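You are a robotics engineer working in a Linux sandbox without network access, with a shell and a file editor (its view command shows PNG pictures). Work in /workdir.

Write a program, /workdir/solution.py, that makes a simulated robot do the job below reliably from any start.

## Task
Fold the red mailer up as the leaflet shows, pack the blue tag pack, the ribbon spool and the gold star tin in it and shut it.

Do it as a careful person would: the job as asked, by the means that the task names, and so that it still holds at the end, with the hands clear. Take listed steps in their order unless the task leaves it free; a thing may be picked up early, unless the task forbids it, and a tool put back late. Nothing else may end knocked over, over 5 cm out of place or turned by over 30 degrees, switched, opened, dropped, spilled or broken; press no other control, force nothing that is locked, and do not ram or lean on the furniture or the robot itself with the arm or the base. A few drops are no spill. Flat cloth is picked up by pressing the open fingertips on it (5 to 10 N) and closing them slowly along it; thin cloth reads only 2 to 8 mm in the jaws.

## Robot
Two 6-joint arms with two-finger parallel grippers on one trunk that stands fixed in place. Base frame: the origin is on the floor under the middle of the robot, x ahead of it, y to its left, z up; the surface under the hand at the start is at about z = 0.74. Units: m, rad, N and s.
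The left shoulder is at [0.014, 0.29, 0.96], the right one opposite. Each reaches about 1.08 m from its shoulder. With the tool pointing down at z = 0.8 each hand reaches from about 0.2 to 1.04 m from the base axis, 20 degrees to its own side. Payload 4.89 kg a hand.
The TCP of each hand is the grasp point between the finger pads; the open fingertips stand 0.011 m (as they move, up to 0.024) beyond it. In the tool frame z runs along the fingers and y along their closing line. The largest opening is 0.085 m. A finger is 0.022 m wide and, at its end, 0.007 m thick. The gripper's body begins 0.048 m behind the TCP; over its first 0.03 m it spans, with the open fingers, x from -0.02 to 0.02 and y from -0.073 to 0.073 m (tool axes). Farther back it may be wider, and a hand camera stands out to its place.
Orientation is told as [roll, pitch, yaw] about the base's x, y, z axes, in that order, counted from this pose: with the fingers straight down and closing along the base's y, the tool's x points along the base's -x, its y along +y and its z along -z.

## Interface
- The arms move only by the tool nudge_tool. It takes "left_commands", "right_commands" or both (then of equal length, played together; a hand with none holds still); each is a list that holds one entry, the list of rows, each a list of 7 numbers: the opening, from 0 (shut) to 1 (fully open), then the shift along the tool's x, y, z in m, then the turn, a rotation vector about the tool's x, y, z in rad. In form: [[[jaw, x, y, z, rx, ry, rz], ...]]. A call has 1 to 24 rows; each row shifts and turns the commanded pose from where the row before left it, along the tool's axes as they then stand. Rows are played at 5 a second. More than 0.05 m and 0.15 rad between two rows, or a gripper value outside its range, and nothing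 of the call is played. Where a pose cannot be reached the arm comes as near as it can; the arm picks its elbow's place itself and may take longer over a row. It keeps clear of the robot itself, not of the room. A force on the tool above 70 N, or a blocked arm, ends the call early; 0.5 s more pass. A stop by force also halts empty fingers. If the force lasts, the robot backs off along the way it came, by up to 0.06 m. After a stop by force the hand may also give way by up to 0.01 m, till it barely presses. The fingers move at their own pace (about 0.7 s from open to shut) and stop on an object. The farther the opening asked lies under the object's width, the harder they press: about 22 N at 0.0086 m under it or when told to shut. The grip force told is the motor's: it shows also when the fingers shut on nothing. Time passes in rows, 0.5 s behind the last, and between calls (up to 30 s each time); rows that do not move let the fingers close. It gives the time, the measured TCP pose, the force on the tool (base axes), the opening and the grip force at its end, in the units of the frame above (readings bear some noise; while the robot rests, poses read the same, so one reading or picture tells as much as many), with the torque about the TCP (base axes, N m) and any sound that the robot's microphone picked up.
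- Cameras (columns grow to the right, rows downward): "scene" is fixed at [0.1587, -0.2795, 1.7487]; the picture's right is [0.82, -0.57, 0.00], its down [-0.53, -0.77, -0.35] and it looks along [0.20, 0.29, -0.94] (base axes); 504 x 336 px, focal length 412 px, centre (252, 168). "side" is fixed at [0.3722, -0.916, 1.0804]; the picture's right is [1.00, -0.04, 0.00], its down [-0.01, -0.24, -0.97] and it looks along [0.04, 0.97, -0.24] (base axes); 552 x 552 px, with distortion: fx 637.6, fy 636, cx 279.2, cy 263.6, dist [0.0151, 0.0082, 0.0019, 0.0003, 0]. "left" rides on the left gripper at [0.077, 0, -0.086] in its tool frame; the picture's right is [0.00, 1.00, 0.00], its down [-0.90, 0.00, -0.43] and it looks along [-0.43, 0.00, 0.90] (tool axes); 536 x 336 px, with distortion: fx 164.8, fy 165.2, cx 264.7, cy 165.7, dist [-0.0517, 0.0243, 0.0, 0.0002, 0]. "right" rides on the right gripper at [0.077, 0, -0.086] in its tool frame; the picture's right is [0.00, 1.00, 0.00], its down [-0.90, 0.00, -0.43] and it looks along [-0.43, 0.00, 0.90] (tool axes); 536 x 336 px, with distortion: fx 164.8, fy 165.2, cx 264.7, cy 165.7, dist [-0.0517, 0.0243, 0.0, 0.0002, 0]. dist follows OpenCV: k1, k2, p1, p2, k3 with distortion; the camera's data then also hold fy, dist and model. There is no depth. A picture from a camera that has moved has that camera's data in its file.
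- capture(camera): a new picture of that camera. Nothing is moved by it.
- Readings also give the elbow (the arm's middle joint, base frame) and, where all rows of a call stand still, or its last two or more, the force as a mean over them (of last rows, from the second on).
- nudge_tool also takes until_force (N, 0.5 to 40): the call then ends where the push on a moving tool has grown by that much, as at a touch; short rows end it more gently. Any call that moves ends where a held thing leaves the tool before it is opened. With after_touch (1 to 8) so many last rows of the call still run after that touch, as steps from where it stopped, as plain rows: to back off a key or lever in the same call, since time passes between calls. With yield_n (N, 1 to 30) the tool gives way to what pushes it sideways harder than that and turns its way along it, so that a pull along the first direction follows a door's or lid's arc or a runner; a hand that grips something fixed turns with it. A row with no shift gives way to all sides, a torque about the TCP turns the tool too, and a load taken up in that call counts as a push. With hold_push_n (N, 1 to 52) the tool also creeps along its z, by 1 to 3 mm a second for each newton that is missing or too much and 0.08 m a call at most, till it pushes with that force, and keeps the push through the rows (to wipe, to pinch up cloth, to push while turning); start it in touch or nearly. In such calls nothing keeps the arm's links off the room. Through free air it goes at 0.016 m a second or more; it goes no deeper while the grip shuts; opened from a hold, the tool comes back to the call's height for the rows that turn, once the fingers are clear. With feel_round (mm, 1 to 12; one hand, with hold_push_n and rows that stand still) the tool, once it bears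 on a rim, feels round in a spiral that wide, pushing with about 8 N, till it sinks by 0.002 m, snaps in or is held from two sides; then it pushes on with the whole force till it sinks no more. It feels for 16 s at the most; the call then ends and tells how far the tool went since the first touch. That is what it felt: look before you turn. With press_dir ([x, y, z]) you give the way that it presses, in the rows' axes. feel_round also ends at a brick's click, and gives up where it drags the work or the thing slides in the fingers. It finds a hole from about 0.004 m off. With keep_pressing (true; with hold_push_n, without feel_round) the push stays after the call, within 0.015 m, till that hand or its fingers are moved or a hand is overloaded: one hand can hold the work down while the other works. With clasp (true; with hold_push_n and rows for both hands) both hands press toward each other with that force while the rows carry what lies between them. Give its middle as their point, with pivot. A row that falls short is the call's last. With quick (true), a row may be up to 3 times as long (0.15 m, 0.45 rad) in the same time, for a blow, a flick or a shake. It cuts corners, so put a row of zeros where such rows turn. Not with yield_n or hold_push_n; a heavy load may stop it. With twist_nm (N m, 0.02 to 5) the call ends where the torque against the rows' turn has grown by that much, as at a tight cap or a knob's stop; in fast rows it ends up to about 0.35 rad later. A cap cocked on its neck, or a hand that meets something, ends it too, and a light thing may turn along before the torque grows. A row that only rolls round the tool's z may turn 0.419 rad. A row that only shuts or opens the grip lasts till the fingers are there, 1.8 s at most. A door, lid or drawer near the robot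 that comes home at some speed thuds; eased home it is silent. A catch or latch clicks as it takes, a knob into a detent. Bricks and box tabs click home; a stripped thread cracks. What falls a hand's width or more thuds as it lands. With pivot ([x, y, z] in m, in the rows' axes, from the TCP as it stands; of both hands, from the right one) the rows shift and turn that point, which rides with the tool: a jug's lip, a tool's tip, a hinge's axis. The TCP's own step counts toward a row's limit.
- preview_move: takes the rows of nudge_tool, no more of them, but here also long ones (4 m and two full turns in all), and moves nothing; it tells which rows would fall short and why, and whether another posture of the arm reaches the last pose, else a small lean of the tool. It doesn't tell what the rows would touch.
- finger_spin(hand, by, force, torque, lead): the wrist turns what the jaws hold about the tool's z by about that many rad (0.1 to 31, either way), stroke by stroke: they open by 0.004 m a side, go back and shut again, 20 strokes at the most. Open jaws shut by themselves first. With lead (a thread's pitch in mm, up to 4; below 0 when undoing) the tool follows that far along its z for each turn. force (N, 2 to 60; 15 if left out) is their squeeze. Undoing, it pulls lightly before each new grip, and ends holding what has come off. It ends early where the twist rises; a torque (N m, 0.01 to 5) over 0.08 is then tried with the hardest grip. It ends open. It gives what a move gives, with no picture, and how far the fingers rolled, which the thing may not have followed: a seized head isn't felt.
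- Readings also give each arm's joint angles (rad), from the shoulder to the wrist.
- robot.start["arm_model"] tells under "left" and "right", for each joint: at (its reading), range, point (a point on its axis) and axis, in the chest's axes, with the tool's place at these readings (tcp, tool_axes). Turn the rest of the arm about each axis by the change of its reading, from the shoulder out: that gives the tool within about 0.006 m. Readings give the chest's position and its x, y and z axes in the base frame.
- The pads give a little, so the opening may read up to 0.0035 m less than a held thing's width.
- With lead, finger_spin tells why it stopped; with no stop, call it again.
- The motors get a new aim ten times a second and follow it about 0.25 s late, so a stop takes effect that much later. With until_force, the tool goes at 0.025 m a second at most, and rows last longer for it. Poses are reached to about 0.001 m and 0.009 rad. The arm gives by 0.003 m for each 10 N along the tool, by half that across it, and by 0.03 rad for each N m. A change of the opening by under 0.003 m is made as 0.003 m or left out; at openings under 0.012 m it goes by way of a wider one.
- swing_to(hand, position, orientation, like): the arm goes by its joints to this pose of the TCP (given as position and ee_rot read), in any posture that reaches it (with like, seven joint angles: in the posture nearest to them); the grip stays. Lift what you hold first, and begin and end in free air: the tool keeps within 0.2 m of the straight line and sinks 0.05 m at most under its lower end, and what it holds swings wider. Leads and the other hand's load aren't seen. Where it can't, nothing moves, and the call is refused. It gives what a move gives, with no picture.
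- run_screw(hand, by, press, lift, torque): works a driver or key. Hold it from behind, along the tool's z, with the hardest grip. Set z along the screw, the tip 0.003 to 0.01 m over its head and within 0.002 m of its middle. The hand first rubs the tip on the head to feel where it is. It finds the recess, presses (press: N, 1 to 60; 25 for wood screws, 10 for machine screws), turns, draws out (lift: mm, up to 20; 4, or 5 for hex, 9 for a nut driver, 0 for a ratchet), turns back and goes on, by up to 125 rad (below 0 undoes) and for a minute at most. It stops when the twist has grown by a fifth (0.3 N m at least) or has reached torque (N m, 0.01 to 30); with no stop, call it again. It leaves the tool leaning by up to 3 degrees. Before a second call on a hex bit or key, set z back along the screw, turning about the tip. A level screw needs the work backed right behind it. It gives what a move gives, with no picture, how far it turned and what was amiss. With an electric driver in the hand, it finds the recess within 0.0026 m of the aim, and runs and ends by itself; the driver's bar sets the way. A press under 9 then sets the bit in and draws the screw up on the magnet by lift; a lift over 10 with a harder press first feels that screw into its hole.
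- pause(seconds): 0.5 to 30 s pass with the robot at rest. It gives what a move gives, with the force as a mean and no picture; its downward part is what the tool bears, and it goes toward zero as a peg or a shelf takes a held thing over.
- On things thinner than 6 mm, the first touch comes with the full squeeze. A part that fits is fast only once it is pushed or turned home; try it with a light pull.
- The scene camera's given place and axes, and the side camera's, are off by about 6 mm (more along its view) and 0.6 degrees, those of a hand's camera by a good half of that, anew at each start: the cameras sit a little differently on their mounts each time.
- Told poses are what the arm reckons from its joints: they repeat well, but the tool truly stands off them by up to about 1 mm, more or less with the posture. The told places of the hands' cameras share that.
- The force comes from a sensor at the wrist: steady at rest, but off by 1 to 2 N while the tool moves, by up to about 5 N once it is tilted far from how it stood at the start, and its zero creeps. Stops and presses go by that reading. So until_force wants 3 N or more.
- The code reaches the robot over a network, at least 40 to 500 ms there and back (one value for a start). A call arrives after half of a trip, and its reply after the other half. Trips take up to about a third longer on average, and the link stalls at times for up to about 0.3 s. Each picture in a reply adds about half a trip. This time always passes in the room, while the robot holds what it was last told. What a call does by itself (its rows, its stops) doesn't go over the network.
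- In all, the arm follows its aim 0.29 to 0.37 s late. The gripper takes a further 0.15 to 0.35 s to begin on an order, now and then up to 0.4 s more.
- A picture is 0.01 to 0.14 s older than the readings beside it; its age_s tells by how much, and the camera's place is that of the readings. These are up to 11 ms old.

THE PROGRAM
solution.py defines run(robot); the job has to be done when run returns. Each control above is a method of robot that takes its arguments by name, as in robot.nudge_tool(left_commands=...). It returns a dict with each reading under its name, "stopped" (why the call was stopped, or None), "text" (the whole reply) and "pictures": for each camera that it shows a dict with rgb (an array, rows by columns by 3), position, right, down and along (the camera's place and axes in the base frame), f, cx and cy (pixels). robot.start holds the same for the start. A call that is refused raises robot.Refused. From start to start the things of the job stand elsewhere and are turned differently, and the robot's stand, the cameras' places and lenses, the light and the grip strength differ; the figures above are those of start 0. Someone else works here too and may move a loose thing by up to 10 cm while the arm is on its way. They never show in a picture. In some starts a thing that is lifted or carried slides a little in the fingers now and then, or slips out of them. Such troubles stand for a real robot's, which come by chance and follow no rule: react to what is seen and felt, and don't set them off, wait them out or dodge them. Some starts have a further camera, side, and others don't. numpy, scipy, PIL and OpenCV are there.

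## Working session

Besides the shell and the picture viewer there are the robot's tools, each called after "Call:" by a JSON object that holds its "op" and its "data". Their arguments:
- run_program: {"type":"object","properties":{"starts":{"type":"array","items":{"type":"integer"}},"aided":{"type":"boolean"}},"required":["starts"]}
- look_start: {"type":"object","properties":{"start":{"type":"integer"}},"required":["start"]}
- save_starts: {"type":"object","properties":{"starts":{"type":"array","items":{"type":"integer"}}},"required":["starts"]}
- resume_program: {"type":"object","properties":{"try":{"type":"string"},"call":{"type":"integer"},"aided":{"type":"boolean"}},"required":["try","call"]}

Start 0 reads:
time: 0.0
left_position: [0.5512, 0.103, 1.0675]
left_ee_rot: [-0.002, 0.003, 0.003]
left_contact_force: [0.0, 0.0, 0.0]
left_torque: [0.0, 0.0, 0.0]
left_grip_width: 0.0853
left_grasp_force: 0.2
left_joint angles: [0.34, 0.197, 0.0, 1.545, 1.738, 1.569, 0.344]
left_elbow: [0.1358, 0.3852, 1.3771]
right_position: [0.58, -0.4036, 1.0182]
right_ee_rot: [0.0, 0.0, 0.0]
right_contact_force: [0.0, 0.0, 0.0]
right_torque: [0.0, 0.0, 0.0]
right_grip_width: 0.0853
right_grasp_force: 0.1
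right_joint angles: [-0.229, 0.072, 0.0, 1.819, 1.892, 1.571, -0.229]
right_elbow: [0.091, -0.42, 1.384]
chest position: [-0.0, 0.0001, 0.9601]
chest axes: [[1.0, 0.0, 0.0], [0.0, 1.0, 0.0], [0.0, 0.0, 1.0]]
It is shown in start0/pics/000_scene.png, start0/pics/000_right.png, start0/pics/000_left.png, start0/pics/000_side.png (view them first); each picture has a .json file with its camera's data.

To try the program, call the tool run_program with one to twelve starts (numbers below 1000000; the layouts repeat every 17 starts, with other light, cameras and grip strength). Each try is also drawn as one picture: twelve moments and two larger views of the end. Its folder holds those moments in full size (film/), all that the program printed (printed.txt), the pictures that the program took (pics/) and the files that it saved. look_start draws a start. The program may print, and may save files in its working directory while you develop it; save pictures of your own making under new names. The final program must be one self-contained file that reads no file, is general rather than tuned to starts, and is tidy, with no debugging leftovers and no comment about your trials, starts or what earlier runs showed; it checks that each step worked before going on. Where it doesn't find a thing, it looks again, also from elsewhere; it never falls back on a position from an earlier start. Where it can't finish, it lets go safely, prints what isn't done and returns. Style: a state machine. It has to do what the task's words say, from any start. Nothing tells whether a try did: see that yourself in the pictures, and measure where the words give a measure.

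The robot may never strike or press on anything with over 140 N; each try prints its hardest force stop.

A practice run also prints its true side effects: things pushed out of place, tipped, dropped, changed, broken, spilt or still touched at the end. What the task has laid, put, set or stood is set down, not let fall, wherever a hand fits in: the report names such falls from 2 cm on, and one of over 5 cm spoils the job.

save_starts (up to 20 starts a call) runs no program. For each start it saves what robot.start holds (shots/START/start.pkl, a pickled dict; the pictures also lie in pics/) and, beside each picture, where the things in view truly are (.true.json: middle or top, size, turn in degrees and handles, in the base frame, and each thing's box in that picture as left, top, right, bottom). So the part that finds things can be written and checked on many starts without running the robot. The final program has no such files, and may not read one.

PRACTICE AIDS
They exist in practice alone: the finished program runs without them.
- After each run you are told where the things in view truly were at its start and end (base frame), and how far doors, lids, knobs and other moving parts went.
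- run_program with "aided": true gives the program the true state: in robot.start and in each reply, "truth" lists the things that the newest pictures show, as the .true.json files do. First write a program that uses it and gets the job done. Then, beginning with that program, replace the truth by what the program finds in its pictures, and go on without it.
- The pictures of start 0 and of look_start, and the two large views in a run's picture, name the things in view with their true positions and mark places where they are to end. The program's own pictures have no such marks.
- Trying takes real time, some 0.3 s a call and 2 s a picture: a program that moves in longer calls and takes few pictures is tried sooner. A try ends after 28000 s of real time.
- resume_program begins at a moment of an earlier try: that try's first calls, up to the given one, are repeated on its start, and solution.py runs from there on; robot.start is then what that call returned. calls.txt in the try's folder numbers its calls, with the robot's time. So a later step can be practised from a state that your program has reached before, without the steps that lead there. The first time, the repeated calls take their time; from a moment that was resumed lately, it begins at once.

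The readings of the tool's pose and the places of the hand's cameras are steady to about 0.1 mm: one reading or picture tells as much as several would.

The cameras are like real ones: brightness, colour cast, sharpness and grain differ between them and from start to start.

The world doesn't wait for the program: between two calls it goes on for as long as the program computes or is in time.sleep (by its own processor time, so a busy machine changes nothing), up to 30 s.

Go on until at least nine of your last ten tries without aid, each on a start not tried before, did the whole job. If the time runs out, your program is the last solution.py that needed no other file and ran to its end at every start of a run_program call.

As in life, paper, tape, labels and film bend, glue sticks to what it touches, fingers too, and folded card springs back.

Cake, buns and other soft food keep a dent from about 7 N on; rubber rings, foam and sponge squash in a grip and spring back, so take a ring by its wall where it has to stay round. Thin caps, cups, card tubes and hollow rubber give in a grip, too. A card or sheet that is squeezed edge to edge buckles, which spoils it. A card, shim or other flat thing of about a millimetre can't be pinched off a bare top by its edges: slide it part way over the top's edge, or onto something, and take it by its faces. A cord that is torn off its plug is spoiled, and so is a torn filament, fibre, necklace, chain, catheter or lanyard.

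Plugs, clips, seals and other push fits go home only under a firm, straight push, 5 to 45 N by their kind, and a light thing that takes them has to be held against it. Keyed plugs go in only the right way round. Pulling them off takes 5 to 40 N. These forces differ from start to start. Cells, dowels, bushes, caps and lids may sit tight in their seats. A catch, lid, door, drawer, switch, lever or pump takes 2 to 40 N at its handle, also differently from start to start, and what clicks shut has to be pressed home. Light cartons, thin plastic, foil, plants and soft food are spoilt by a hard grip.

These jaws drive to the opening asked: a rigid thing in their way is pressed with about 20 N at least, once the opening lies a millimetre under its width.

```bash
cd /workdir; ls -laR . | head -50; for f in start0/pics/*.json; do echo $f; cat $f; echo; done; nproc; free -g; python3 -V
```

```text
.:
total 16
drwxr-xr-x  4 agent agent 4096 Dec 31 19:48 .
drwxr-xr-x 22 root  root  4096 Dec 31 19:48 ..
drwxr-xr-x  2 agent agent 4096 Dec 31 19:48 pics
drwxr-xr-x  3 agent agent 4096 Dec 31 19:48 start0

./pics:
total 8
drwxr-xr-x 2 agent agent 4096 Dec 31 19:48 .
drwxr-xr-x 4 agent agent 4096 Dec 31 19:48 ..

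./start0:
total 12
drwxr-xr-x 3 agent agent 4096 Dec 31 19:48 .
drwxr-xr-x 4 agent agent 4096 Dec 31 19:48 ..
drwxr-xr-x 2 agent agent 4096 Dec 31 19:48 pics

./start0/pics:
total 1240
drwxr-xr-x 2 agent agent   4096 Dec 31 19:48 .
drwxr-xr-x 3 agent agent   4096 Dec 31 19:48 ..
-rw-r--r-- 1 agent agent    272 Jan  1  1970 000_left.json
-rw-r--r-- 1 agent agent 263960 Jan  1  1970 000_left.png
-rw-r--r-- 1 agent agent    270 Jan  1  1970 000_right.json
-rw-r--r-- 1 agent agent 299480 Jan  1  1970 000_right.png
-rw-r--r-- 1 agent agent    199 Jan  1  1970 000_scene.json
-rw-r--r-- 1 agent agent 280681 Jan  1  1970 000_scene.png
-rw-r--r-- 1 agent agent    271 Jan  1  1970 000_side.json
-rw-r--r-- 1 agent agent 391306 Jan  1  1970 000_side.png
start0/pics/000_left.json
{"position": [0.4744, 0.1028, 1.1543], "right": [-0.0022, 1.0, -0.0028], "down": [0.9043, 0.0032, 0.4268], "along": [0.4269, -0.0016, -0.9043], "f": 164.8, "cx": 264.7, "cy": 165.7, "fy": 165.2, "dist": [-0.0517, 0.0243, 0.0, 0.0002, 0], "model": "radial", "age_s": 0.024}
start0/pics/000_right.json
{"position": [0.5026, -0.4039, 1.1043], "right": [0.0007, 1.0, -0.0023], "down": [0.9024, 0.0003, 0.431], "along": [0.431, -0.0023, -0.9024], "f": 164.8, "cx": 264.7, "cy": 165.7, "fy": 165.2, "dist": [-0.0517, 0.0243, 0.0, 0.0002, 0], "model": "radial", "age_s": 0.031}
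start0/pics/000_scene.json
{"position": [0.1587, -0.2795, 1.7487], "right": [0.8227, -0.5684, 0.0], "down": [-0.5332, -0.7717, -0.3468], "along": [0.1971, 0.2853, -0.9379], "f": 411.7, "cx": 252.0, "cy": 168.0, "age_s": 0.021}
start0/pics/000_side.json
{"position": [0.3722, -0.916, 1.0804], "right": [0.999, -0.045, 0.0], "down": [-0.011, -0.2431, -0.9699], "along": [0.0437, 0.969, -0.2433], "f": 637.6, "cx": 279.2, "cy": 263.6, "fy": 636.0, "dist": [0.0151, 0.0082, 0.0019, 0.0003, 0], "model": "radial", "age_s": 0.027}
2
               total        used        free      shared  buff/cache   available
Mem:               3           0           3           0           0           3
Swap:              0           0           0
Python 3.13.15
```

View /workdir/start0/pics/000_scene.png

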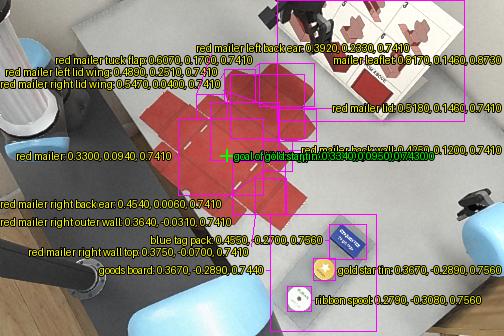

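View /workdir/start0/pics/000_right.png

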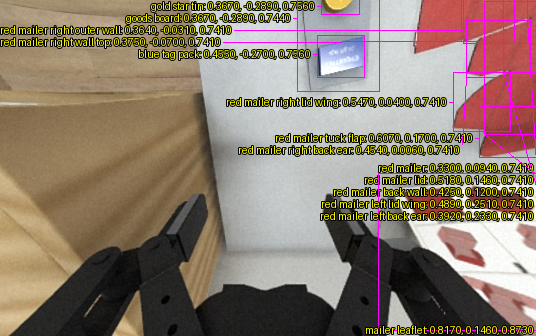

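View /workdir/start0/pics/000_left.png

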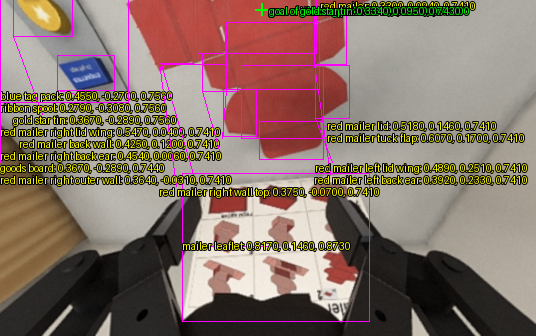

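View /workdir/start0/pics/000_side.png

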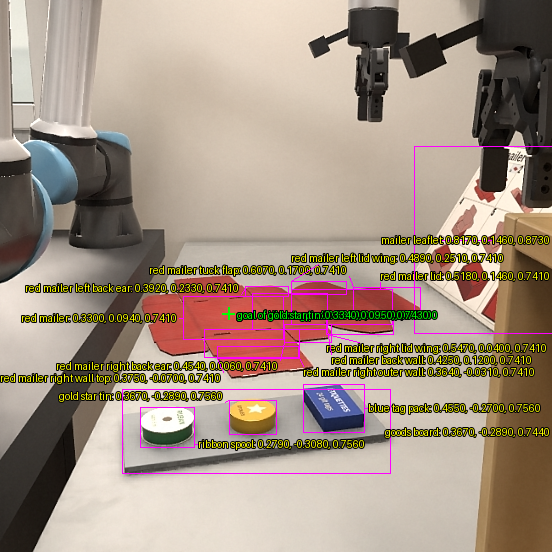

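Call:
{"op": "save_starts", "data": {"starts": [0,1,2,3,4,5,6,7,8,9,10,11,12,13,14,15,16]}}

```text
shots/0: start.pkl, pics/000_scene.true.json, pics/000_right.true.json, pics/000_left.true.json, pics/000_side.true.json
shots/1: start.pkl, pics/000_scene.true.json, pics/000_right.true.json, pics/000_left.true.json, pics/000_side.true.json
shots/2: start.pkl, pics/000_scene.true.json, pics/000_right.true.json, pics/000_left.true.json, pics/000_side.true.json
shots/3: start.pkl, pics/000_scene.true.json, pics/000_right.true.json, pics/000_left.true.json, pics/000_side.true.json
shots/4: start.pkl, pics/000_scene.true.json, pics/000_right.true.json, pics/000_left.true.json, pics/000_side.true.json
shots/5: start.pkl, pics/000_scene.true.json, pics/000_right.true.json, pics/000_left.true.json, pics/000_side.true.json
shots/6: start.pkl, pics/000_scene.true.json, pics/000_right.true.json, pics/000_left.true.json, pics/000_side.true.json
shots/7: start.pkl, pics/000_scene.true.json, pics/000_right.true.json, pics/000_left.true.json, pics/000_side.true.json
shots/8: start.pkl, pics/000_scene.true.json, pics/000_right.true.json, pics/000_left.true.json, pics/000_side.true.json
shots/9: start.pkl, pics/000_scene.true.json, pics/000_right.true.json, pics/000_left.true.json, pics/000_side.true.json
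shots/10: start.pkl, pics/000_scene.true.json, pics/000_right.true.json, pics/000_left.true.json, pics/000_side.true.json
shots/11: start.pkl, pics/000_scene.true.json, pics/000_right.true.json, pics/000_left.true.json, pics/000_side.true.json
shots/12: start.pkl, pics/000_scene.true.json, pics/000_right.true.json, pics/000_left.true.json, pics/000_side.true.json
shots/13: start.pkl, pics/000_scene.true.json, pics/000_right.true.json, pics/000_left.true.json, pics/000_side.true.json
shots/14: start.pkl, pics/000_scene.true.json, pics/000_right.true.json, pics/000_left.true.json, pics/000_side.true.json
shots/15: start.pkl, pics/000_scene.true.json, pics/000_right.true.json, pics/000_left.true.json, pics/000_side.true.json
shots/16: start.pkl, pics/000_scene.true.json, pics/000_right.true.json, pics/000_left.true.json, pics/000_side.true.json
```

```bash
cd /workdir; ls -R shots/0 shots/1; cat shots/0/pics/000_scene.true.json; echo; python3 -c "
import pickle
d=pickle.load(open('shots/0/start.pkl','rb'))
for k,v in d.items():
    if k=='pictures':
        for c,p in v.items(): print(c,{a:(b if a!='rgb' else b.shape) for a,b in p.items()})
    else: print(k,':',v)
"; pip list 2>/dev/null
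```

```text
shots/0:
pics
start.pkl

shots/0/pics:
000_left.json
000_left.png
000_left.true.json
000_right.json
000_right.png
000_right.true.json
000_scene.json
000_scene.png
000_scene.true.json
000_side.json
000_side.png
000_side.true.json

shots/1:
pics
start.pkl

shots/1/pics:
000_left.json
000_left.png
000_left.true.json
000_right.json
000_right.png
000_right.true.json
000_scene.json
000_scene.png
000_scene.true.json
000_side.json
000_side.png
000_side.true.json
{"time_s": 0.0, "things": [{"name": "red mailer", "centre": [0.33, 0.094, 0.741], "size": [0.186, 0.123, 0.003], "yaw": -75.0, "tilt": 0, "foot_top_z": [0.74, 0.743], "box": [178, 119, 263, 195]}, {"name": "blue tag pack", "centre": [0.455, -0.27, 0.756], "size": [0.075, 0.045, 0.016], "yaw": -78.0, "tilt": 0, "foot_top_z": [0.748, 0.764], "box": [329, 224, 366, 259]}, {"name": "red mailer inside", "top": [0.334, 0.095, 0.743], "size": [0.142, 0.096], "yaw": -75.0}, {"name": "ribbon spool", "centre": [0.279, -0.308, 0.756], "size": [0.054, 0.054, 0.016], "yaw": -78.0, "tilt": 0, "foot_top_z": [0.748, 0.764], "box": [287, 286, 311, 311]}, {"name": "gold star tin", "centre": [0.367, -0.289, 0.756], "size": [0.05, 0.05, 0.016], "yaw": -78.0, "tilt": 0, "foot_top_z": [0.748, 0.764], "box": [313, 258, 335, 280]}, {"name": "red mailer lid", "centre": [0.518, 0.146, 0.741], "moves": "turns", "axis": [0.26, -0.96, 0.0], "pivot": [0.46, 0.13, 0.741], "now": -0.0, "shut_open": [90.0, 0.0], "box": [230, 74, 304, 138]}, {"name": "red mailer right lid wing", "centre": [0.547, 0.04, 0.741], "handles": [[0.566, 0.016, 0.741]], "moves": "turns", "axis": [-0.96, -0.26, 0.0], "pivot": [0.538, 0.066, 0.741], "now": 0.0, "shut_open": [90.0, 0.0], "box": [278, 109, 316, 141]}, {"name": "red mailer tuck flap", "centre": [0.607, 0.17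, 0.741], "handles": [[0.631, 0.177, 0.741]], "moves": "turns", "axis": [0.26, -0.96, 0.0], "pivot": [0.575, 0.161, 0.741], "now": -0.0, "shut_open": [90.0, 0.0], "box": [259, 63, 314, 106]}, {"name": "red mailer back wall", "centre": [0.425, 0.12, 0.741], "moves": "turns", "axis": [0.26, -0.96, 0.0], "pivot": [0.389, 0.111, 0.741], "now": -0.0, "shut_open": [90.0, 0.0], "box": [210, 102, 279, 160]}, {"name": "red mailer right back ear", "centre": [0.454, 0.006, 0.741], "handles": [[0.456, -0.016, 0.741]], "moves": "turns", "axis": [-0.96, -0.26, 0.0], "pivot": [0.449, 0.034, 0.741], "now": 0.0, "shut_open": [90.0, 0.0], "box": [263, 141, 292, 171]}, {"name": "mailer leaflet", "centre": [0.817, 0.146, 0.873], "size": [0.42, 0.193, 0.265], "yaw": -84.0, "tilt": 0, "foot_top_z": [0.74, 1.005], "box": [277, 0, 464, 121]}, {"name": "red mailer left lid wing", "centre": [0.489, 0.251, 0.741], "handles": [[0.493, 0.282, 0.741]], "moves": "turns", "axis": [0.96, 0.26, 0.0], "pivot": [0.494, 0.224, 0.741], "now": 0.0, "shut_open": [90.0, 0.0], "box": [224, 69, 255, 102]}, {"name": "goods board", "centre": [0.367, -0.289, 0.744], "size": [0.11, 0.27, 0.008], "yaw": -78.0, "tilt": 0, "foot_top_z": [0.74, 0.748], "box": [270, 214, 376, 331]}, {"name": "red mailer left back ear", "centre": [0.392, 0.233, 0.741], "handles": [[0.383, 0.253, 0.741]], "moves": "turns", "axis": [0.96, 0.26, 0.0], "pivot": [0.402, 0.207, 0.741], "now": 0.0, "shut_open": [90.0, 0.0], "box": [196, 94, 227, 119]}, {"name": "red mailer right outer wall", "centre": [0.364, -0.031, 0.741], "moves": "turns", "axis": [-0.96, -0.26, 0.0], "pivot": [0.355, 0.004, 0.741], "now": 0.0, "shut_open": [90.0, 0.0], "box": [232, 161, 285, 214]}, {"name": "red mailer right wall top", "centre": [0.375, -0.07, 0.741], "moves":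 "turns", "axis": [-0.96, -0.26, 0.0], "pivot": [0.374, -0.066, 0.741], "now": 0.0, "shut_open": [90.0, 0.0], "box": [255, 178, 286, 214]}]}
stopped : None
text : time: 0.0
left_position: [0.5512, 0.103, 1.0675]
left_ee_rot: [-0.002, 0.003, 0.003]
left_contact_force: [0.0, 0.0, 0.0]
left_torque: [0.0, 0.0, 0.0]
left_grip_width: 0.0853
left_grasp_force: 0.2
left_joint angles: [0.34, 0.197, 0.0, 1.545, 1.738, 1.569, 0.344]
left_elbow: [0.1358, 0.3852, 1.3771]
right_position: [0.58, -0.4036, 1.0182]
right_ee_rot: [0.0, 0.0, 0.0]
right_contact_force: [0.0, 0.0, 0.0]
right_torque: [0.0, 0.0, 0.0]
right_grip_width: 0.0853
right_grasp_force: 0.1
right_joint angles: [-0.229, 0.072, 0.0, 1.819, 1.892, 1.571, -0.229]
right_elbow: [0.091, -0.42, 1.384]
chest position: [-0.0, 0.0001, 0.9601]
chest axes: [[1.0, 0.0, 0.0], [0.0, 1.0, 0.0], [0.0, 0.0, 1.0]]
time : 0.0
left_position : [0.5512, 0.103, 1.0675]
left_ee_rot : [-0.002, 0.003, 0.003]
left_contact_force : [0.0, 0.0, 0.0]
left_torque : [0.0, 0.0, 0.0]
left_grip_width : 0.0853
left_grasp_force : 0.2
left_joint angles : [0.34, 0.197, 0.0, 1.545, 1.738, 1.569, 0.344]
left_elbow : [0.1358, 0.3852, 1.3771]
right_position : [0.58, -0.4036, 1.0182]
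right_ee_rot : [0.0, 0.0, 0.0]
right_contact_force : [0.0, 0.0, 0.0]
right_torque : [0.0, 0.0, 0.0]
right_grip_width : 0.0853
right_grasp_force : 0.1
right_joint angles : [-0.229, 0.072, 0.0, 1.819, 1.892, 1.571, -0.229]
right_elbow : [0.091, -0.42, 1.384]
chest position : [-0.0, 0.0001, 0.9601]
chest axes : [[1.0, 0.0, 0.0], [0.0, 1.0, 0.0], [0.0, 0.0, 1.0]]
scene {'position': array([ 0.1587, -0.2795,  1.7487]), 'right': array([ 0.8227, -0.5684,  0.    ]), 'down': array([-0.5332, -0.7717, -0.3468]), 'along': array([ 0.1971,  0.2853, -0.9379]), 'f': 411.7, 'cx': 252.0, 'cy': 168.0, 'age_s': 0.021, 'rgb': (336, 504, 3)}
right {'position': array([ 0.5026, -0.4039,  1.1043]), 'right': array([ 7.0e-04,  1.0e+00, -2.3e-03]), 'down': array([9.024e-01, 3.000e-04, 4.310e-01]), 'along': array([ 0.431 , -0.0023, -0.9024]), 'f': 164.8, 'cx': 264.7, 'cy': 165.7, 'fy': 165.2, 'dist': array([-0.0517,  0.0243,  0.    ,  0.0002,  0.    ]), 'model': 'radial', 'age_s': 0.031, 'rgb': (336, 536, 3)}
left {'position': array([0.4744, 0.1028, 1.1543]), 'right': array([-0.0022,  1.    , -0.0028]), 'down': array([0.9043, 0.0032, 0.4268]), 'along': array([ 0.4269, -0.0016, -0.9043]), 'f': 164.8, 'cx': 264.7, 'cy': 165.7, 'fy': 165.2, 'dist': array([-0.0517,  0.0243,  0.    ,  0.0002,  0.    ]), 'model': 'radial', 'age_s': 0.024, 'rgb': (336, 536, 3)}
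side {'position': array([ 0.3722, -0.916 ,  1.0804]), 'right': array([ 0.999, -0.045,  0.   ]), 'down': array([-0.011 , -0.2431, -0.9699]), 'along': array([ 0.0437,  0.969 , -0.2433]), 'f': 637.6, 'cx': 279.2, 'cy': 263.6, 'fy': 636.0, 'dist': array([0.0151, 0.0082, 0.0019, 0.0003, 0.    ]), 'model': 'radial', 'age_s': 0.027, 'rgb': (552, 552, 3)}
arm_model : {'left': {'at': [0.34086, 0.19775, 0.0, 1.54427, 1.73852, 1.56835, 0.34383], 'range': [[-2.96706, 2.96706], [-1.65806, 1.95477], [0.0, 0.0], [0.03491, 2.86234], [-1.15192, 4.76475], [-2.96706, 2.96706], [-3.05433, 3.05433]], 'point': [[0.06, 0.42, 0.0], [0.0139, 0.2899, 0.0], [0.0139, 0.2899, 0.0], [0.1364, 0.3855, 0.4167], [0.5004, 0.2564, 0.3499], [0.4579, 0.1367, 0.3499], [0.5518, 0.1032, 0.2495]], 'axis': [[0.0, 0.0, -1.0], [0.3343, 0.9425, 0.0], [0.0, 0.0, 0.0], [0.3343, 0.9425, 0.0], [-0.3343, -0.9425, 0.0], [0.9425, -0.3343, -0.0036], [0.0042, 0.001, 1.0]], 'slides': [False, False, False, False, False, False, False], 'tcp': [0.5512, 0.103, 0.1075], 'tool_axes': [[-1.0, -0.003, 0.0042], [-0.003, 1.0, -0.001], [-0.0042, -0.001, -1.0]]}, 'right': {'at': [-0.22916, 0.07208, 0.0, 1.81951, 1.89194, 1.57097, -0.22916], 'range': [[-2.96706, 2.96706], [-1.65806, 1.95477], [0.0, 0.0], [0.03491, 2.86234], [-1.15192, 4.76475], [-2.96706, 2.96706], [-3.05433, 3.05433]], 'point': [[0.06, -0.42, 0.0], [0.0913, -0.2856, 0.0], [0.0913, -0.2856, 0.0], [0.0914, -0.4201, 0.4239], [0.4537, -0.5046, 0.3003], [0.4826, -0.3809, 0.3003], [0.58, -0.4037, 0.2003]], 'axis': [[0.0, 0.0, 1.0], [0.2271, 0.9739, 0.0], [0.0, 0.0, 0.0], [0.2271, 0.9739, 0.0], [-0.2271, -0.9739, 0.0], [-0.9739, 0.2271, -0.0002], [0.0002, -0.0002, -1.0]], 'slides': [False, False, False, False, False, False, False], 'tcp': [0.58, -0.4037, 0.0582], 'tool_axes': [[-1.0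, -0.0001, -0.0002], [-0.0001, 1.0, -0.0002], [0.0002, -0.0002, -1.0]]}}
```

```bash
cd /workdir; mkdir -p tmp; cat > tmp/mont.py <<'E'
import pickle,numpy as np,cv2,sys
cam=sys.argv[1]; ids=[int(a) for a in sys.argv[3:]]
ims=[]
for s in ids:
    d=pickle.load(open(f'shots/{s}/start.pkl','rb'))
    if cam in d['pictures']:
        im=d['pictures'][cam]['rgb'][:,:,::-1].copy()
    else: im=np.zeros((300,300,3),np.uint8)
    cv2.putText(im,str(s),(5,20),0,0.7,(0,255,0),2)
    ims.append(im)
H=max(i.shape[0] for i in ims);W=max(i.shape[1] for i in ims)
n=3;r=(len(ims)+n-1)//n
M=np.zeros((H*r,W*n,3),np.uint8)
for k,i in enumerate(ims): M[k//n*H:k//n*H+i.shape[0],k%n*W:k%n*W+i.shape[1]]=i
cv2.imwrite(sys.argv[2],M)
E
python3 tmp/mont.py scene tmp/m1.png 0 1 2 3 4 5 6 7 8;python3 tmp/mont.py scene tmp/m2.png 9 10 11 12 13 14 15 16; python3 tmp/mont.py side tmp/m3.png 0 1 2 3 4 5
python3 - <<'E'
import json,pickle
for s in range(17):
    T={}
    d=pickle.load(open(f'shots/{s}/start.pkl','rb'))
    for c in ['scene','left','right','side']:
        try:
            for t in json.load(open(f'shots/{s}/pics/000_{c}.true.json'))['things']: T[t['name']]=t
        except Exception as e: print(e)
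    print(s,d['left_position'],d['right_position'],{c:(p['rgb'].shape[:2],p['f']) for c,p in d['pictures'].items()})
    for n,t in T.items():
        if 'moves' not in t: print('    ',n,t.get('centre',t.get('top')),t.get('size'),t.get('yaw'))
E
```

```text
0 [0.5512, 0.103, 1.0675] [0.58, -0.4036, 1.0182] {'scene': ((336, 504), 411.7), 'right': ((336, 536), 164.8), 'left': ((336, 536), 164.8), 'side': ((552, 552), 637.6)}
     red mailer [0.33, 0.094, 0.741] [0.186, 0.123, 0.003] -75.0
     blue tag pack [0.455, -0.27, 0.756] [0.075, 0.045, 0.016] -78.0
     red mailer inside [0.334, 0.095, 0.743] [0.142, 0.096] -75.0
     ribbon spool [0.279, -0.308, 0.756] [0.054, 0.054, 0.016] -78.0
     gold star tin [0.367, -0.289, 0.756] [0.05, 0.05, 0.016] -78.0
     mailer leaflet [0.817, 0.146, 0.873] [0.42, 0.193, 0.265] -84.0
     goods board [0.367, -0.289, 0.744] [0.11, 0.27, 0.008] -78.0
1 [0.6389, 0.1412, 0.9864] [0.6882, -0.3988, 0.9953] {'scene': ((336, 504), 461.6), 'right': ((336, 536), 164.8), 'left': ((336, 536), 164.8), 'side': ((552, 552), 619.4)}
     red mailer [0.365, 0.1, 0.741] [0.186, 0.123, 0.003] -62.0
     blue tag pack [0.505, -0.225, 0.756] [0.075, 0.045, 0.016] -96.0
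     red mailer inside [0.369, 0.101, 0.743] [0.142, 0.096] -62.0
     ribbon spool [0.326, -0.207, 0.756] [0.054, 0.054, 0.016] -96.0
     gold star tin [0.415, -0.216, 0.756] [0.05, 0.05, 0.016] -96.0
     mailer leaflet [0.911, 0.114, 0.873] [0.42, 0.193, 0.265] -95.0
2 [0.6617, 0.1703, 1.006] [0.6335, -0.2936, 1.0022] {'scene': ((336, 504), 337.9), 'right': ((336, 536), 164.8), 'left': ((336, 536), 164.8), 'side': ((552, 552), 486.3)}
     red mailer [0.338, 0.142, 0.741] [0.186, 0.123, 0.003] -96.0
     blue tag pack [0.492, -0.188, 0.756] [0.075, 0.045, 0.016] -92.0
     red mailer inside [0.342, 0.141, 0.743] [0.142, 0.096] -96.0
     ribbon spool [0.313, -0.181, 0.756] [0.054, 0.054, 0.016] -92.0
     gold star tin [0.402, -0.184, 0.756] [0.05, 0.05, 0.016] -92.0
     mailer leaflet [0.798, 0.071, 0.873] [0.42, 0.193, 0.265] -94.0
     goods board [0.402, -0.184, 0.744] [0.11, 0.27, 0.008] -92.0
3 [0.6364, 0.128, 1.0402] [0.6187, -0.4829, 1.0012] {'scene': ((336, 504), 373.0), 'right': ((336, 536), 164.8), 'left': ((336, 536), 164.8), 'side': ((552, 552), 579.4)}
     red mailer [0.382, 0.092, 0.741] [0.186, 0.123, 0.003] -62.0
     blue tag pack [0.529, -0.259, 0.756] [0.075, 0.045, 0.016] -92.0
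     red mailer inside [0.385, 0.093, 0.743] [0.142, 0.096] -62.0
     ribbon spool [0.349, -0.253, 0.756] [0.054, 0.054, 0.016] -92.0
     gold star tin [0.439, -0.256, 0.756] [0.05, 0.05, 0.016] -92.0
     mailer leaflet [0.911, -0.009, 0.873] [0.42, 0.193, 0.265] -94.0
     goods board [0.439, -0.256, 0.744] [0.11, 0.27, 0.008] -92.0
     advent wreath leaflet [0.684, -0.8, 0.833] [0.42, 0.193, 0.265] -90.0
4 [0.6885, 0.2744, 0.9811] [0.6527, -0.2818, 0.9806] {'scene': ((336, 504), 319.8), 'right': ((336, 536), 164.8), 'left': ((336, 536), 164.8), 'side': ((552, 552), 570.6)}
     red mailer [0.321, 0.151, 0.741] [0.186, 0.123, 0.003] -104.0
     blue tag pack [0.463, -0.163, 0.756] [0.075, 0.045, 0.016] -75.0
     red mailer inside [0.325, 0.15, 0.743] [0.142, 0.096] -104.0
     ribbon spool [0.289, -0.21, 0.756] [0.054, 0.054, 0.016] -75.0
     gold star tin [0.376, -0.187, 0.756] [0.05, 0.05, 0.016] -75.0
     mailer leaflet [0.833, 0.243, 0.873] [0.42, 0.193, 0.265] -79.0
     goods board [0.376, -0.187, 0.744] [0.11, 0.27, 0.008] -75.0
5 [0.5414, 0.1442, 0.9775] [0.5955, -0.3295, 0.9915] {'scene': ((336, 504), 310.6), 'right': ((336, 536), 164.8), 'left': ((336, 536), 164.8), 'side': ((552, 552), 750.7)}
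     red mailer [0.429, 0.119, 0.741] [0.186, 0.123, 0.003] -87.0
     blue tag pack [0.589, -0.278, 0.756] [0.075, 0.045, 0.016] -93.0
     red mailer inside [0.433, 0.119, 0.743] [0.142, 0.096] -87.0
     ribbon spool [0.409, -0.27, 0.756] [0.054, 0.054, 0.016] -93.0
     gold star tin [0.499, -0.274, 0.756] [0.05, 0.05, 0.016] -93.0
     goods board [0.499, -0.274, 0.744] [0.11, 0.27, 0.008] -93.0
6 [0.6202, 0.0457, 0.9836] [0.4844, -0.3859, 1.0528] {'scene': ((336, 504), 301.4), 'right': ((336, 536), 164.8), 'left': ((336, 536), 164.8), 'side': ((552, 552), 480.9)}
     red mailer [0.422, 0.112, 0.741] [0.186, 0.123, 0.003] -95.0
     blue tag pack [0.45, -0.395, 0.756] [0.075, 0.045, 0.016] -161.0
     red mailer inside [0.426, 0.111, 0.743] [0.142, 0.096] -95.0
     ribbon spool [0.39, -0.225, 0.756] [0.054, 0.054, 0.016] -161.0
     gold star tin [0.42, -0.31, 0.756] [0.05, 0.05, 0.016] -161.0
     goods board [0.42, -0.31, 0.744] [0.11, 0.27, 0.008] -161.0
7 [0.6412, 0.2509, 1.0148] [0.6776, -0.3802, 1.0142] {'scene': ((336, 504), 372.1), 'right': ((336, 536), 164.8), 'left': ((336, 536), 164.8), 'side': ((552, 552), 548.0)}
     red mailer [0.394, 0.166, 0.741] [0.186, 0.123, 0.003] -89.0
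     blue tag pack [0.52, -0.183, 0.756] [0.075, 0.045, 0.016] -85.0
     red mailer inside [0.398, 0.166, 0.743] [0.142, 0.096] -89.0
     ribbon spool [0.341, -0.2, 0.756] [0.054, 0.054, 0.016] -85.0
     gold star tin [0.43, -0.191, 0.756] [0.05, 0.05, 0.016] -85.0
     mailer leaflet [0.909, 0.187, 0.873] [0.42, 0.193, 0.265] -91.0
8 [0.5418, 0.1421, 1.0408] [0.5767, -0.3696, 1.0804] {'scene': ((336, 504), 314.7), 'right': ((336, 536), 164.8), 'left': ((336, 536), 164.8), 'side': ((552, 552), 593.2)}
     red mailer [0.459, 0.168, 0.741] [0.186, 0.123, 0.003] -73.0
     blue tag pack [0.6, -0.246, 0.756] [0.075, 0.045, 0.016] -91.0
     red mailer inside [0.463, 0.169, 0.743] [0.142, 0.096] -73.0
     ribbon spool [0.42, -0.244, 0.756] [0.054, 0.054, 0.016] -91.0
     gold star tin [0.51, -0.245, 0.756] [0.05, 0.05, 0.016] -91.0
9 [0.5399, 0.1508, 1.0287] [0.6621, -0.3131, 1.0195] {'scene': ((336, 504), 319.6), 'right': ((336, 536), 164.8), 'left': ((336, 536), 164.8), 'side': ((552, 552), 583.8)}
     red mailer [0.441, 0.099, 0.741] [0.186, 0.123, 0.003] -81.0
     blue tag pack [0.577, -0.21, 0.756] [0.075, 0.045, 0.016] -80.0
     red mailer inside [0.445, 0.1, 0.743] [0.142, 0.096] -81.0
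     ribbon spool [0.399, -0.24, 0.756] [0.054, 0.054, 0.016] -80.0
     gold star tin [0.488, -0.225, 0.756] [0.05, 0.05, 0.016] -80.0
     goods board [0.488, -0.225, 0.744] [0.11, 0.27, 0.008] -80.0
10 [0.6136, 0.1132, 0.9983] [0.5586, -0.4716, 1.069] {'scene': ((336, 504), 259.1), 'right': ((336, 536), 164.8), 'left': ((336, 536), 164.8), 'side': ((552, 552), 565.0)}
     red mailer [0.367, 0.063, 0.741] [0.186, 0.123, 0.003] -120.0
     blue tag pack [0.516, -0.263, 0.756] [0.075, 0.045, 0.016] -76.0
     red mailer inside [0.371, 0.061, 0.743] [0.142, 0.096] -120.0
     ribbon spool [0.342, -0.306, 0.756] [0.054, 0.054, 0.016] -76.0
     gold star tin [0.429, -0.284, 0.756] [0.05, 0.05, 0.016] -76.0
     mailer leaflet [0.88, -0.006, 0.873] [0.42, 0.193, 0.265] -89.0
11 [0.5443, 0.1313, 1.0148] [0.5081, -0.3734, 1.0679] {'scene': ((336, 504), 328.3), 'right': ((336, 536), 164.8), 'left': ((336, 536), 164.8), 'side': ((552, 552), 495.4)}
     red mailer [0.406, 0.103, 0.741] [0.186, 0.123, 0.003] -85.0
     blue tag pack [0.548, -0.285, 0.756] [0.075, 0.045, 0.016] -87.0
     red mailer inside [0.41, 0.104, 0.743] [0.142, 0.096] -85.0
     ribbon spool [0.368, -0.293, 0.756] [0.054, 0.054, 0.016] -87.0
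     gold star tin [0.458, -0.289, 0.756] [0.05, 0.05, 0.016] -87.0
     goods board [0.458, -0.289, 0.744] [0.11, 0.27, 0.008] -87.0
12 [0.6481, 0.2973, 1.01] [0.653, -0.2821, 1.0102] {'scene': ((336, 504), 312.4), 'right': ((336, 536), 164.8), 'left': ((336, 536), 164.8), 'side': ((552, 552), 573.3)}
     red mailer [0.319, 0.172, 0.741] [0.186, 0.123, 0.003] -79.0
     blue tag pack [0.492, -0.225, 0.756] [0.075, 0.045, 0.016] -92.0
     red mailer inside [0.322, 0.173, 0.743] [0.142, 0.096] -79.0
     ribbon spool [0.312, -0.219, 0.756] [0.054, 0.054, 0.016] -92.0
     gold star tin [0.402, -0.222, 0.756] [0.05, 0.05, 0.016] -92.0
     mailer leaflet [0.853, 0.051, 0.873] [0.42, 0.193, 0.265] -88.0
     goods board [0.402, -0.222, 0.744] [0.11, 0.27, 0.008] -92.0
13 [0.5887, 0.2642, 1.0222] [0.689, -0.3248, 1.031] {'scene': ((336, 504), 340.6), 'right': ((336, 536), 164.8), 'left': ((336, 536), 164.8), 'side': ((552, 552), 580.6)}
     red mailer [0.453, 0.184, 0.741] [0.186, 0.123, 0.003] -89.0
     blue tag pack [0.457, -0.285, 0.756] [0.075, 0.045, 0.016] 179.0
     red mailer inside [0.457, 0.184, 0.743] [0.142, 0.096] -89.0
     ribbon spool [0.459, -0.105, 0.757] [0.054, 0.054, 0.016] 179.0
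     gold star tin [0.458, -0.195, 0.756] [0.05, 0.05, 0.016] 179.0
14 [0.5502, 0.295, 1.077] [0.6547, -0.2429, 0.9787] {'scene': ((336, 504), 317.2), 'right': ((336, 536), 164.8), 'left': ((336, 536), 164.8), 'side': ((552, 552), 522.5)}
     red mailer [0.447, 0.252, 0.741] [0.186, 0.123, 0.003] -84.0
     blue tag pack [0.574, -0.131, 0.756] [0.075, 0.045, 0.016] -86.0
     red mailer inside [0.451, 0.253, 0.743] [0.142, 0.096] -84.0
     ribbon spool [0.394, -0.143, 0.756] [0.054, 0.054, 0.016] -86.0
     gold star tin [0.484, -0.137, 0.756] [0.05, 0.05, 0.016] -86.0
     goods board [0.484, -0.137, 0.744] [0.11, 0.27, 0.008] -86.0
15 [0.5554, 0.4262, 1.0789] [0.6739, -0.2088, 1.0138] {'scene': ((336, 504), 311.2), 'right': ((336, 536), 164.8), 'left': ((336, 536), 164.8), 'side': ((552, 552), 548.0)}
     red mailer [0.407, 0.256, 0.741] [0.186, 0.123, 0.003] -68.0
     blue tag pack [0.56, -0.115, 0.756] [0.075, 0.045, 0.016] -92.0
     red mailer inside [0.41, 0.258, 0.743] [0.142, 0.096] -68.0
     ribbon spool [0.38, -0.108, 0.756] [0.054, 0.054, 0.016] -92.0
     gold star tin [0.47, -0.111, 0.756] [0.05, 0.05, 0.016] -92.0
     goods board [0.47, -0.111, 0.744] [0.11, 0.27, 0.008] -92.0
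16 [0.5991, 0.2343, 1.0418] [0.6945, -0.277, 1.0126] {'scene': ((336, 504), 362.8), 'right': ((336, 536), 164.8), 'left': ((336, 536), 164.8), 'side': ((552, 552), 490.8)}
     red mailer [0.699, 0.136, 0.741] [0.186, 0.123, 0.003] -129.0
     blue tag pack [0.542, -0.188, 0.756] [0.075, 0.045, 0.016] -148.0
     red mailer inside [0.702, 0.134, 0.743] [0.142, 0.096] -129.0
     ribbon spool [0.446, -0.036, 0.756] [0.054, 0.054, 0.016] -148.0
     gold star tin [0.494, -0.112, 0.756] [0.05, 0.05, 0.016] -148.0
     goods board [0.494, -0.112, 0.744] [0.11, 0.27, 0.008] -148.0
```

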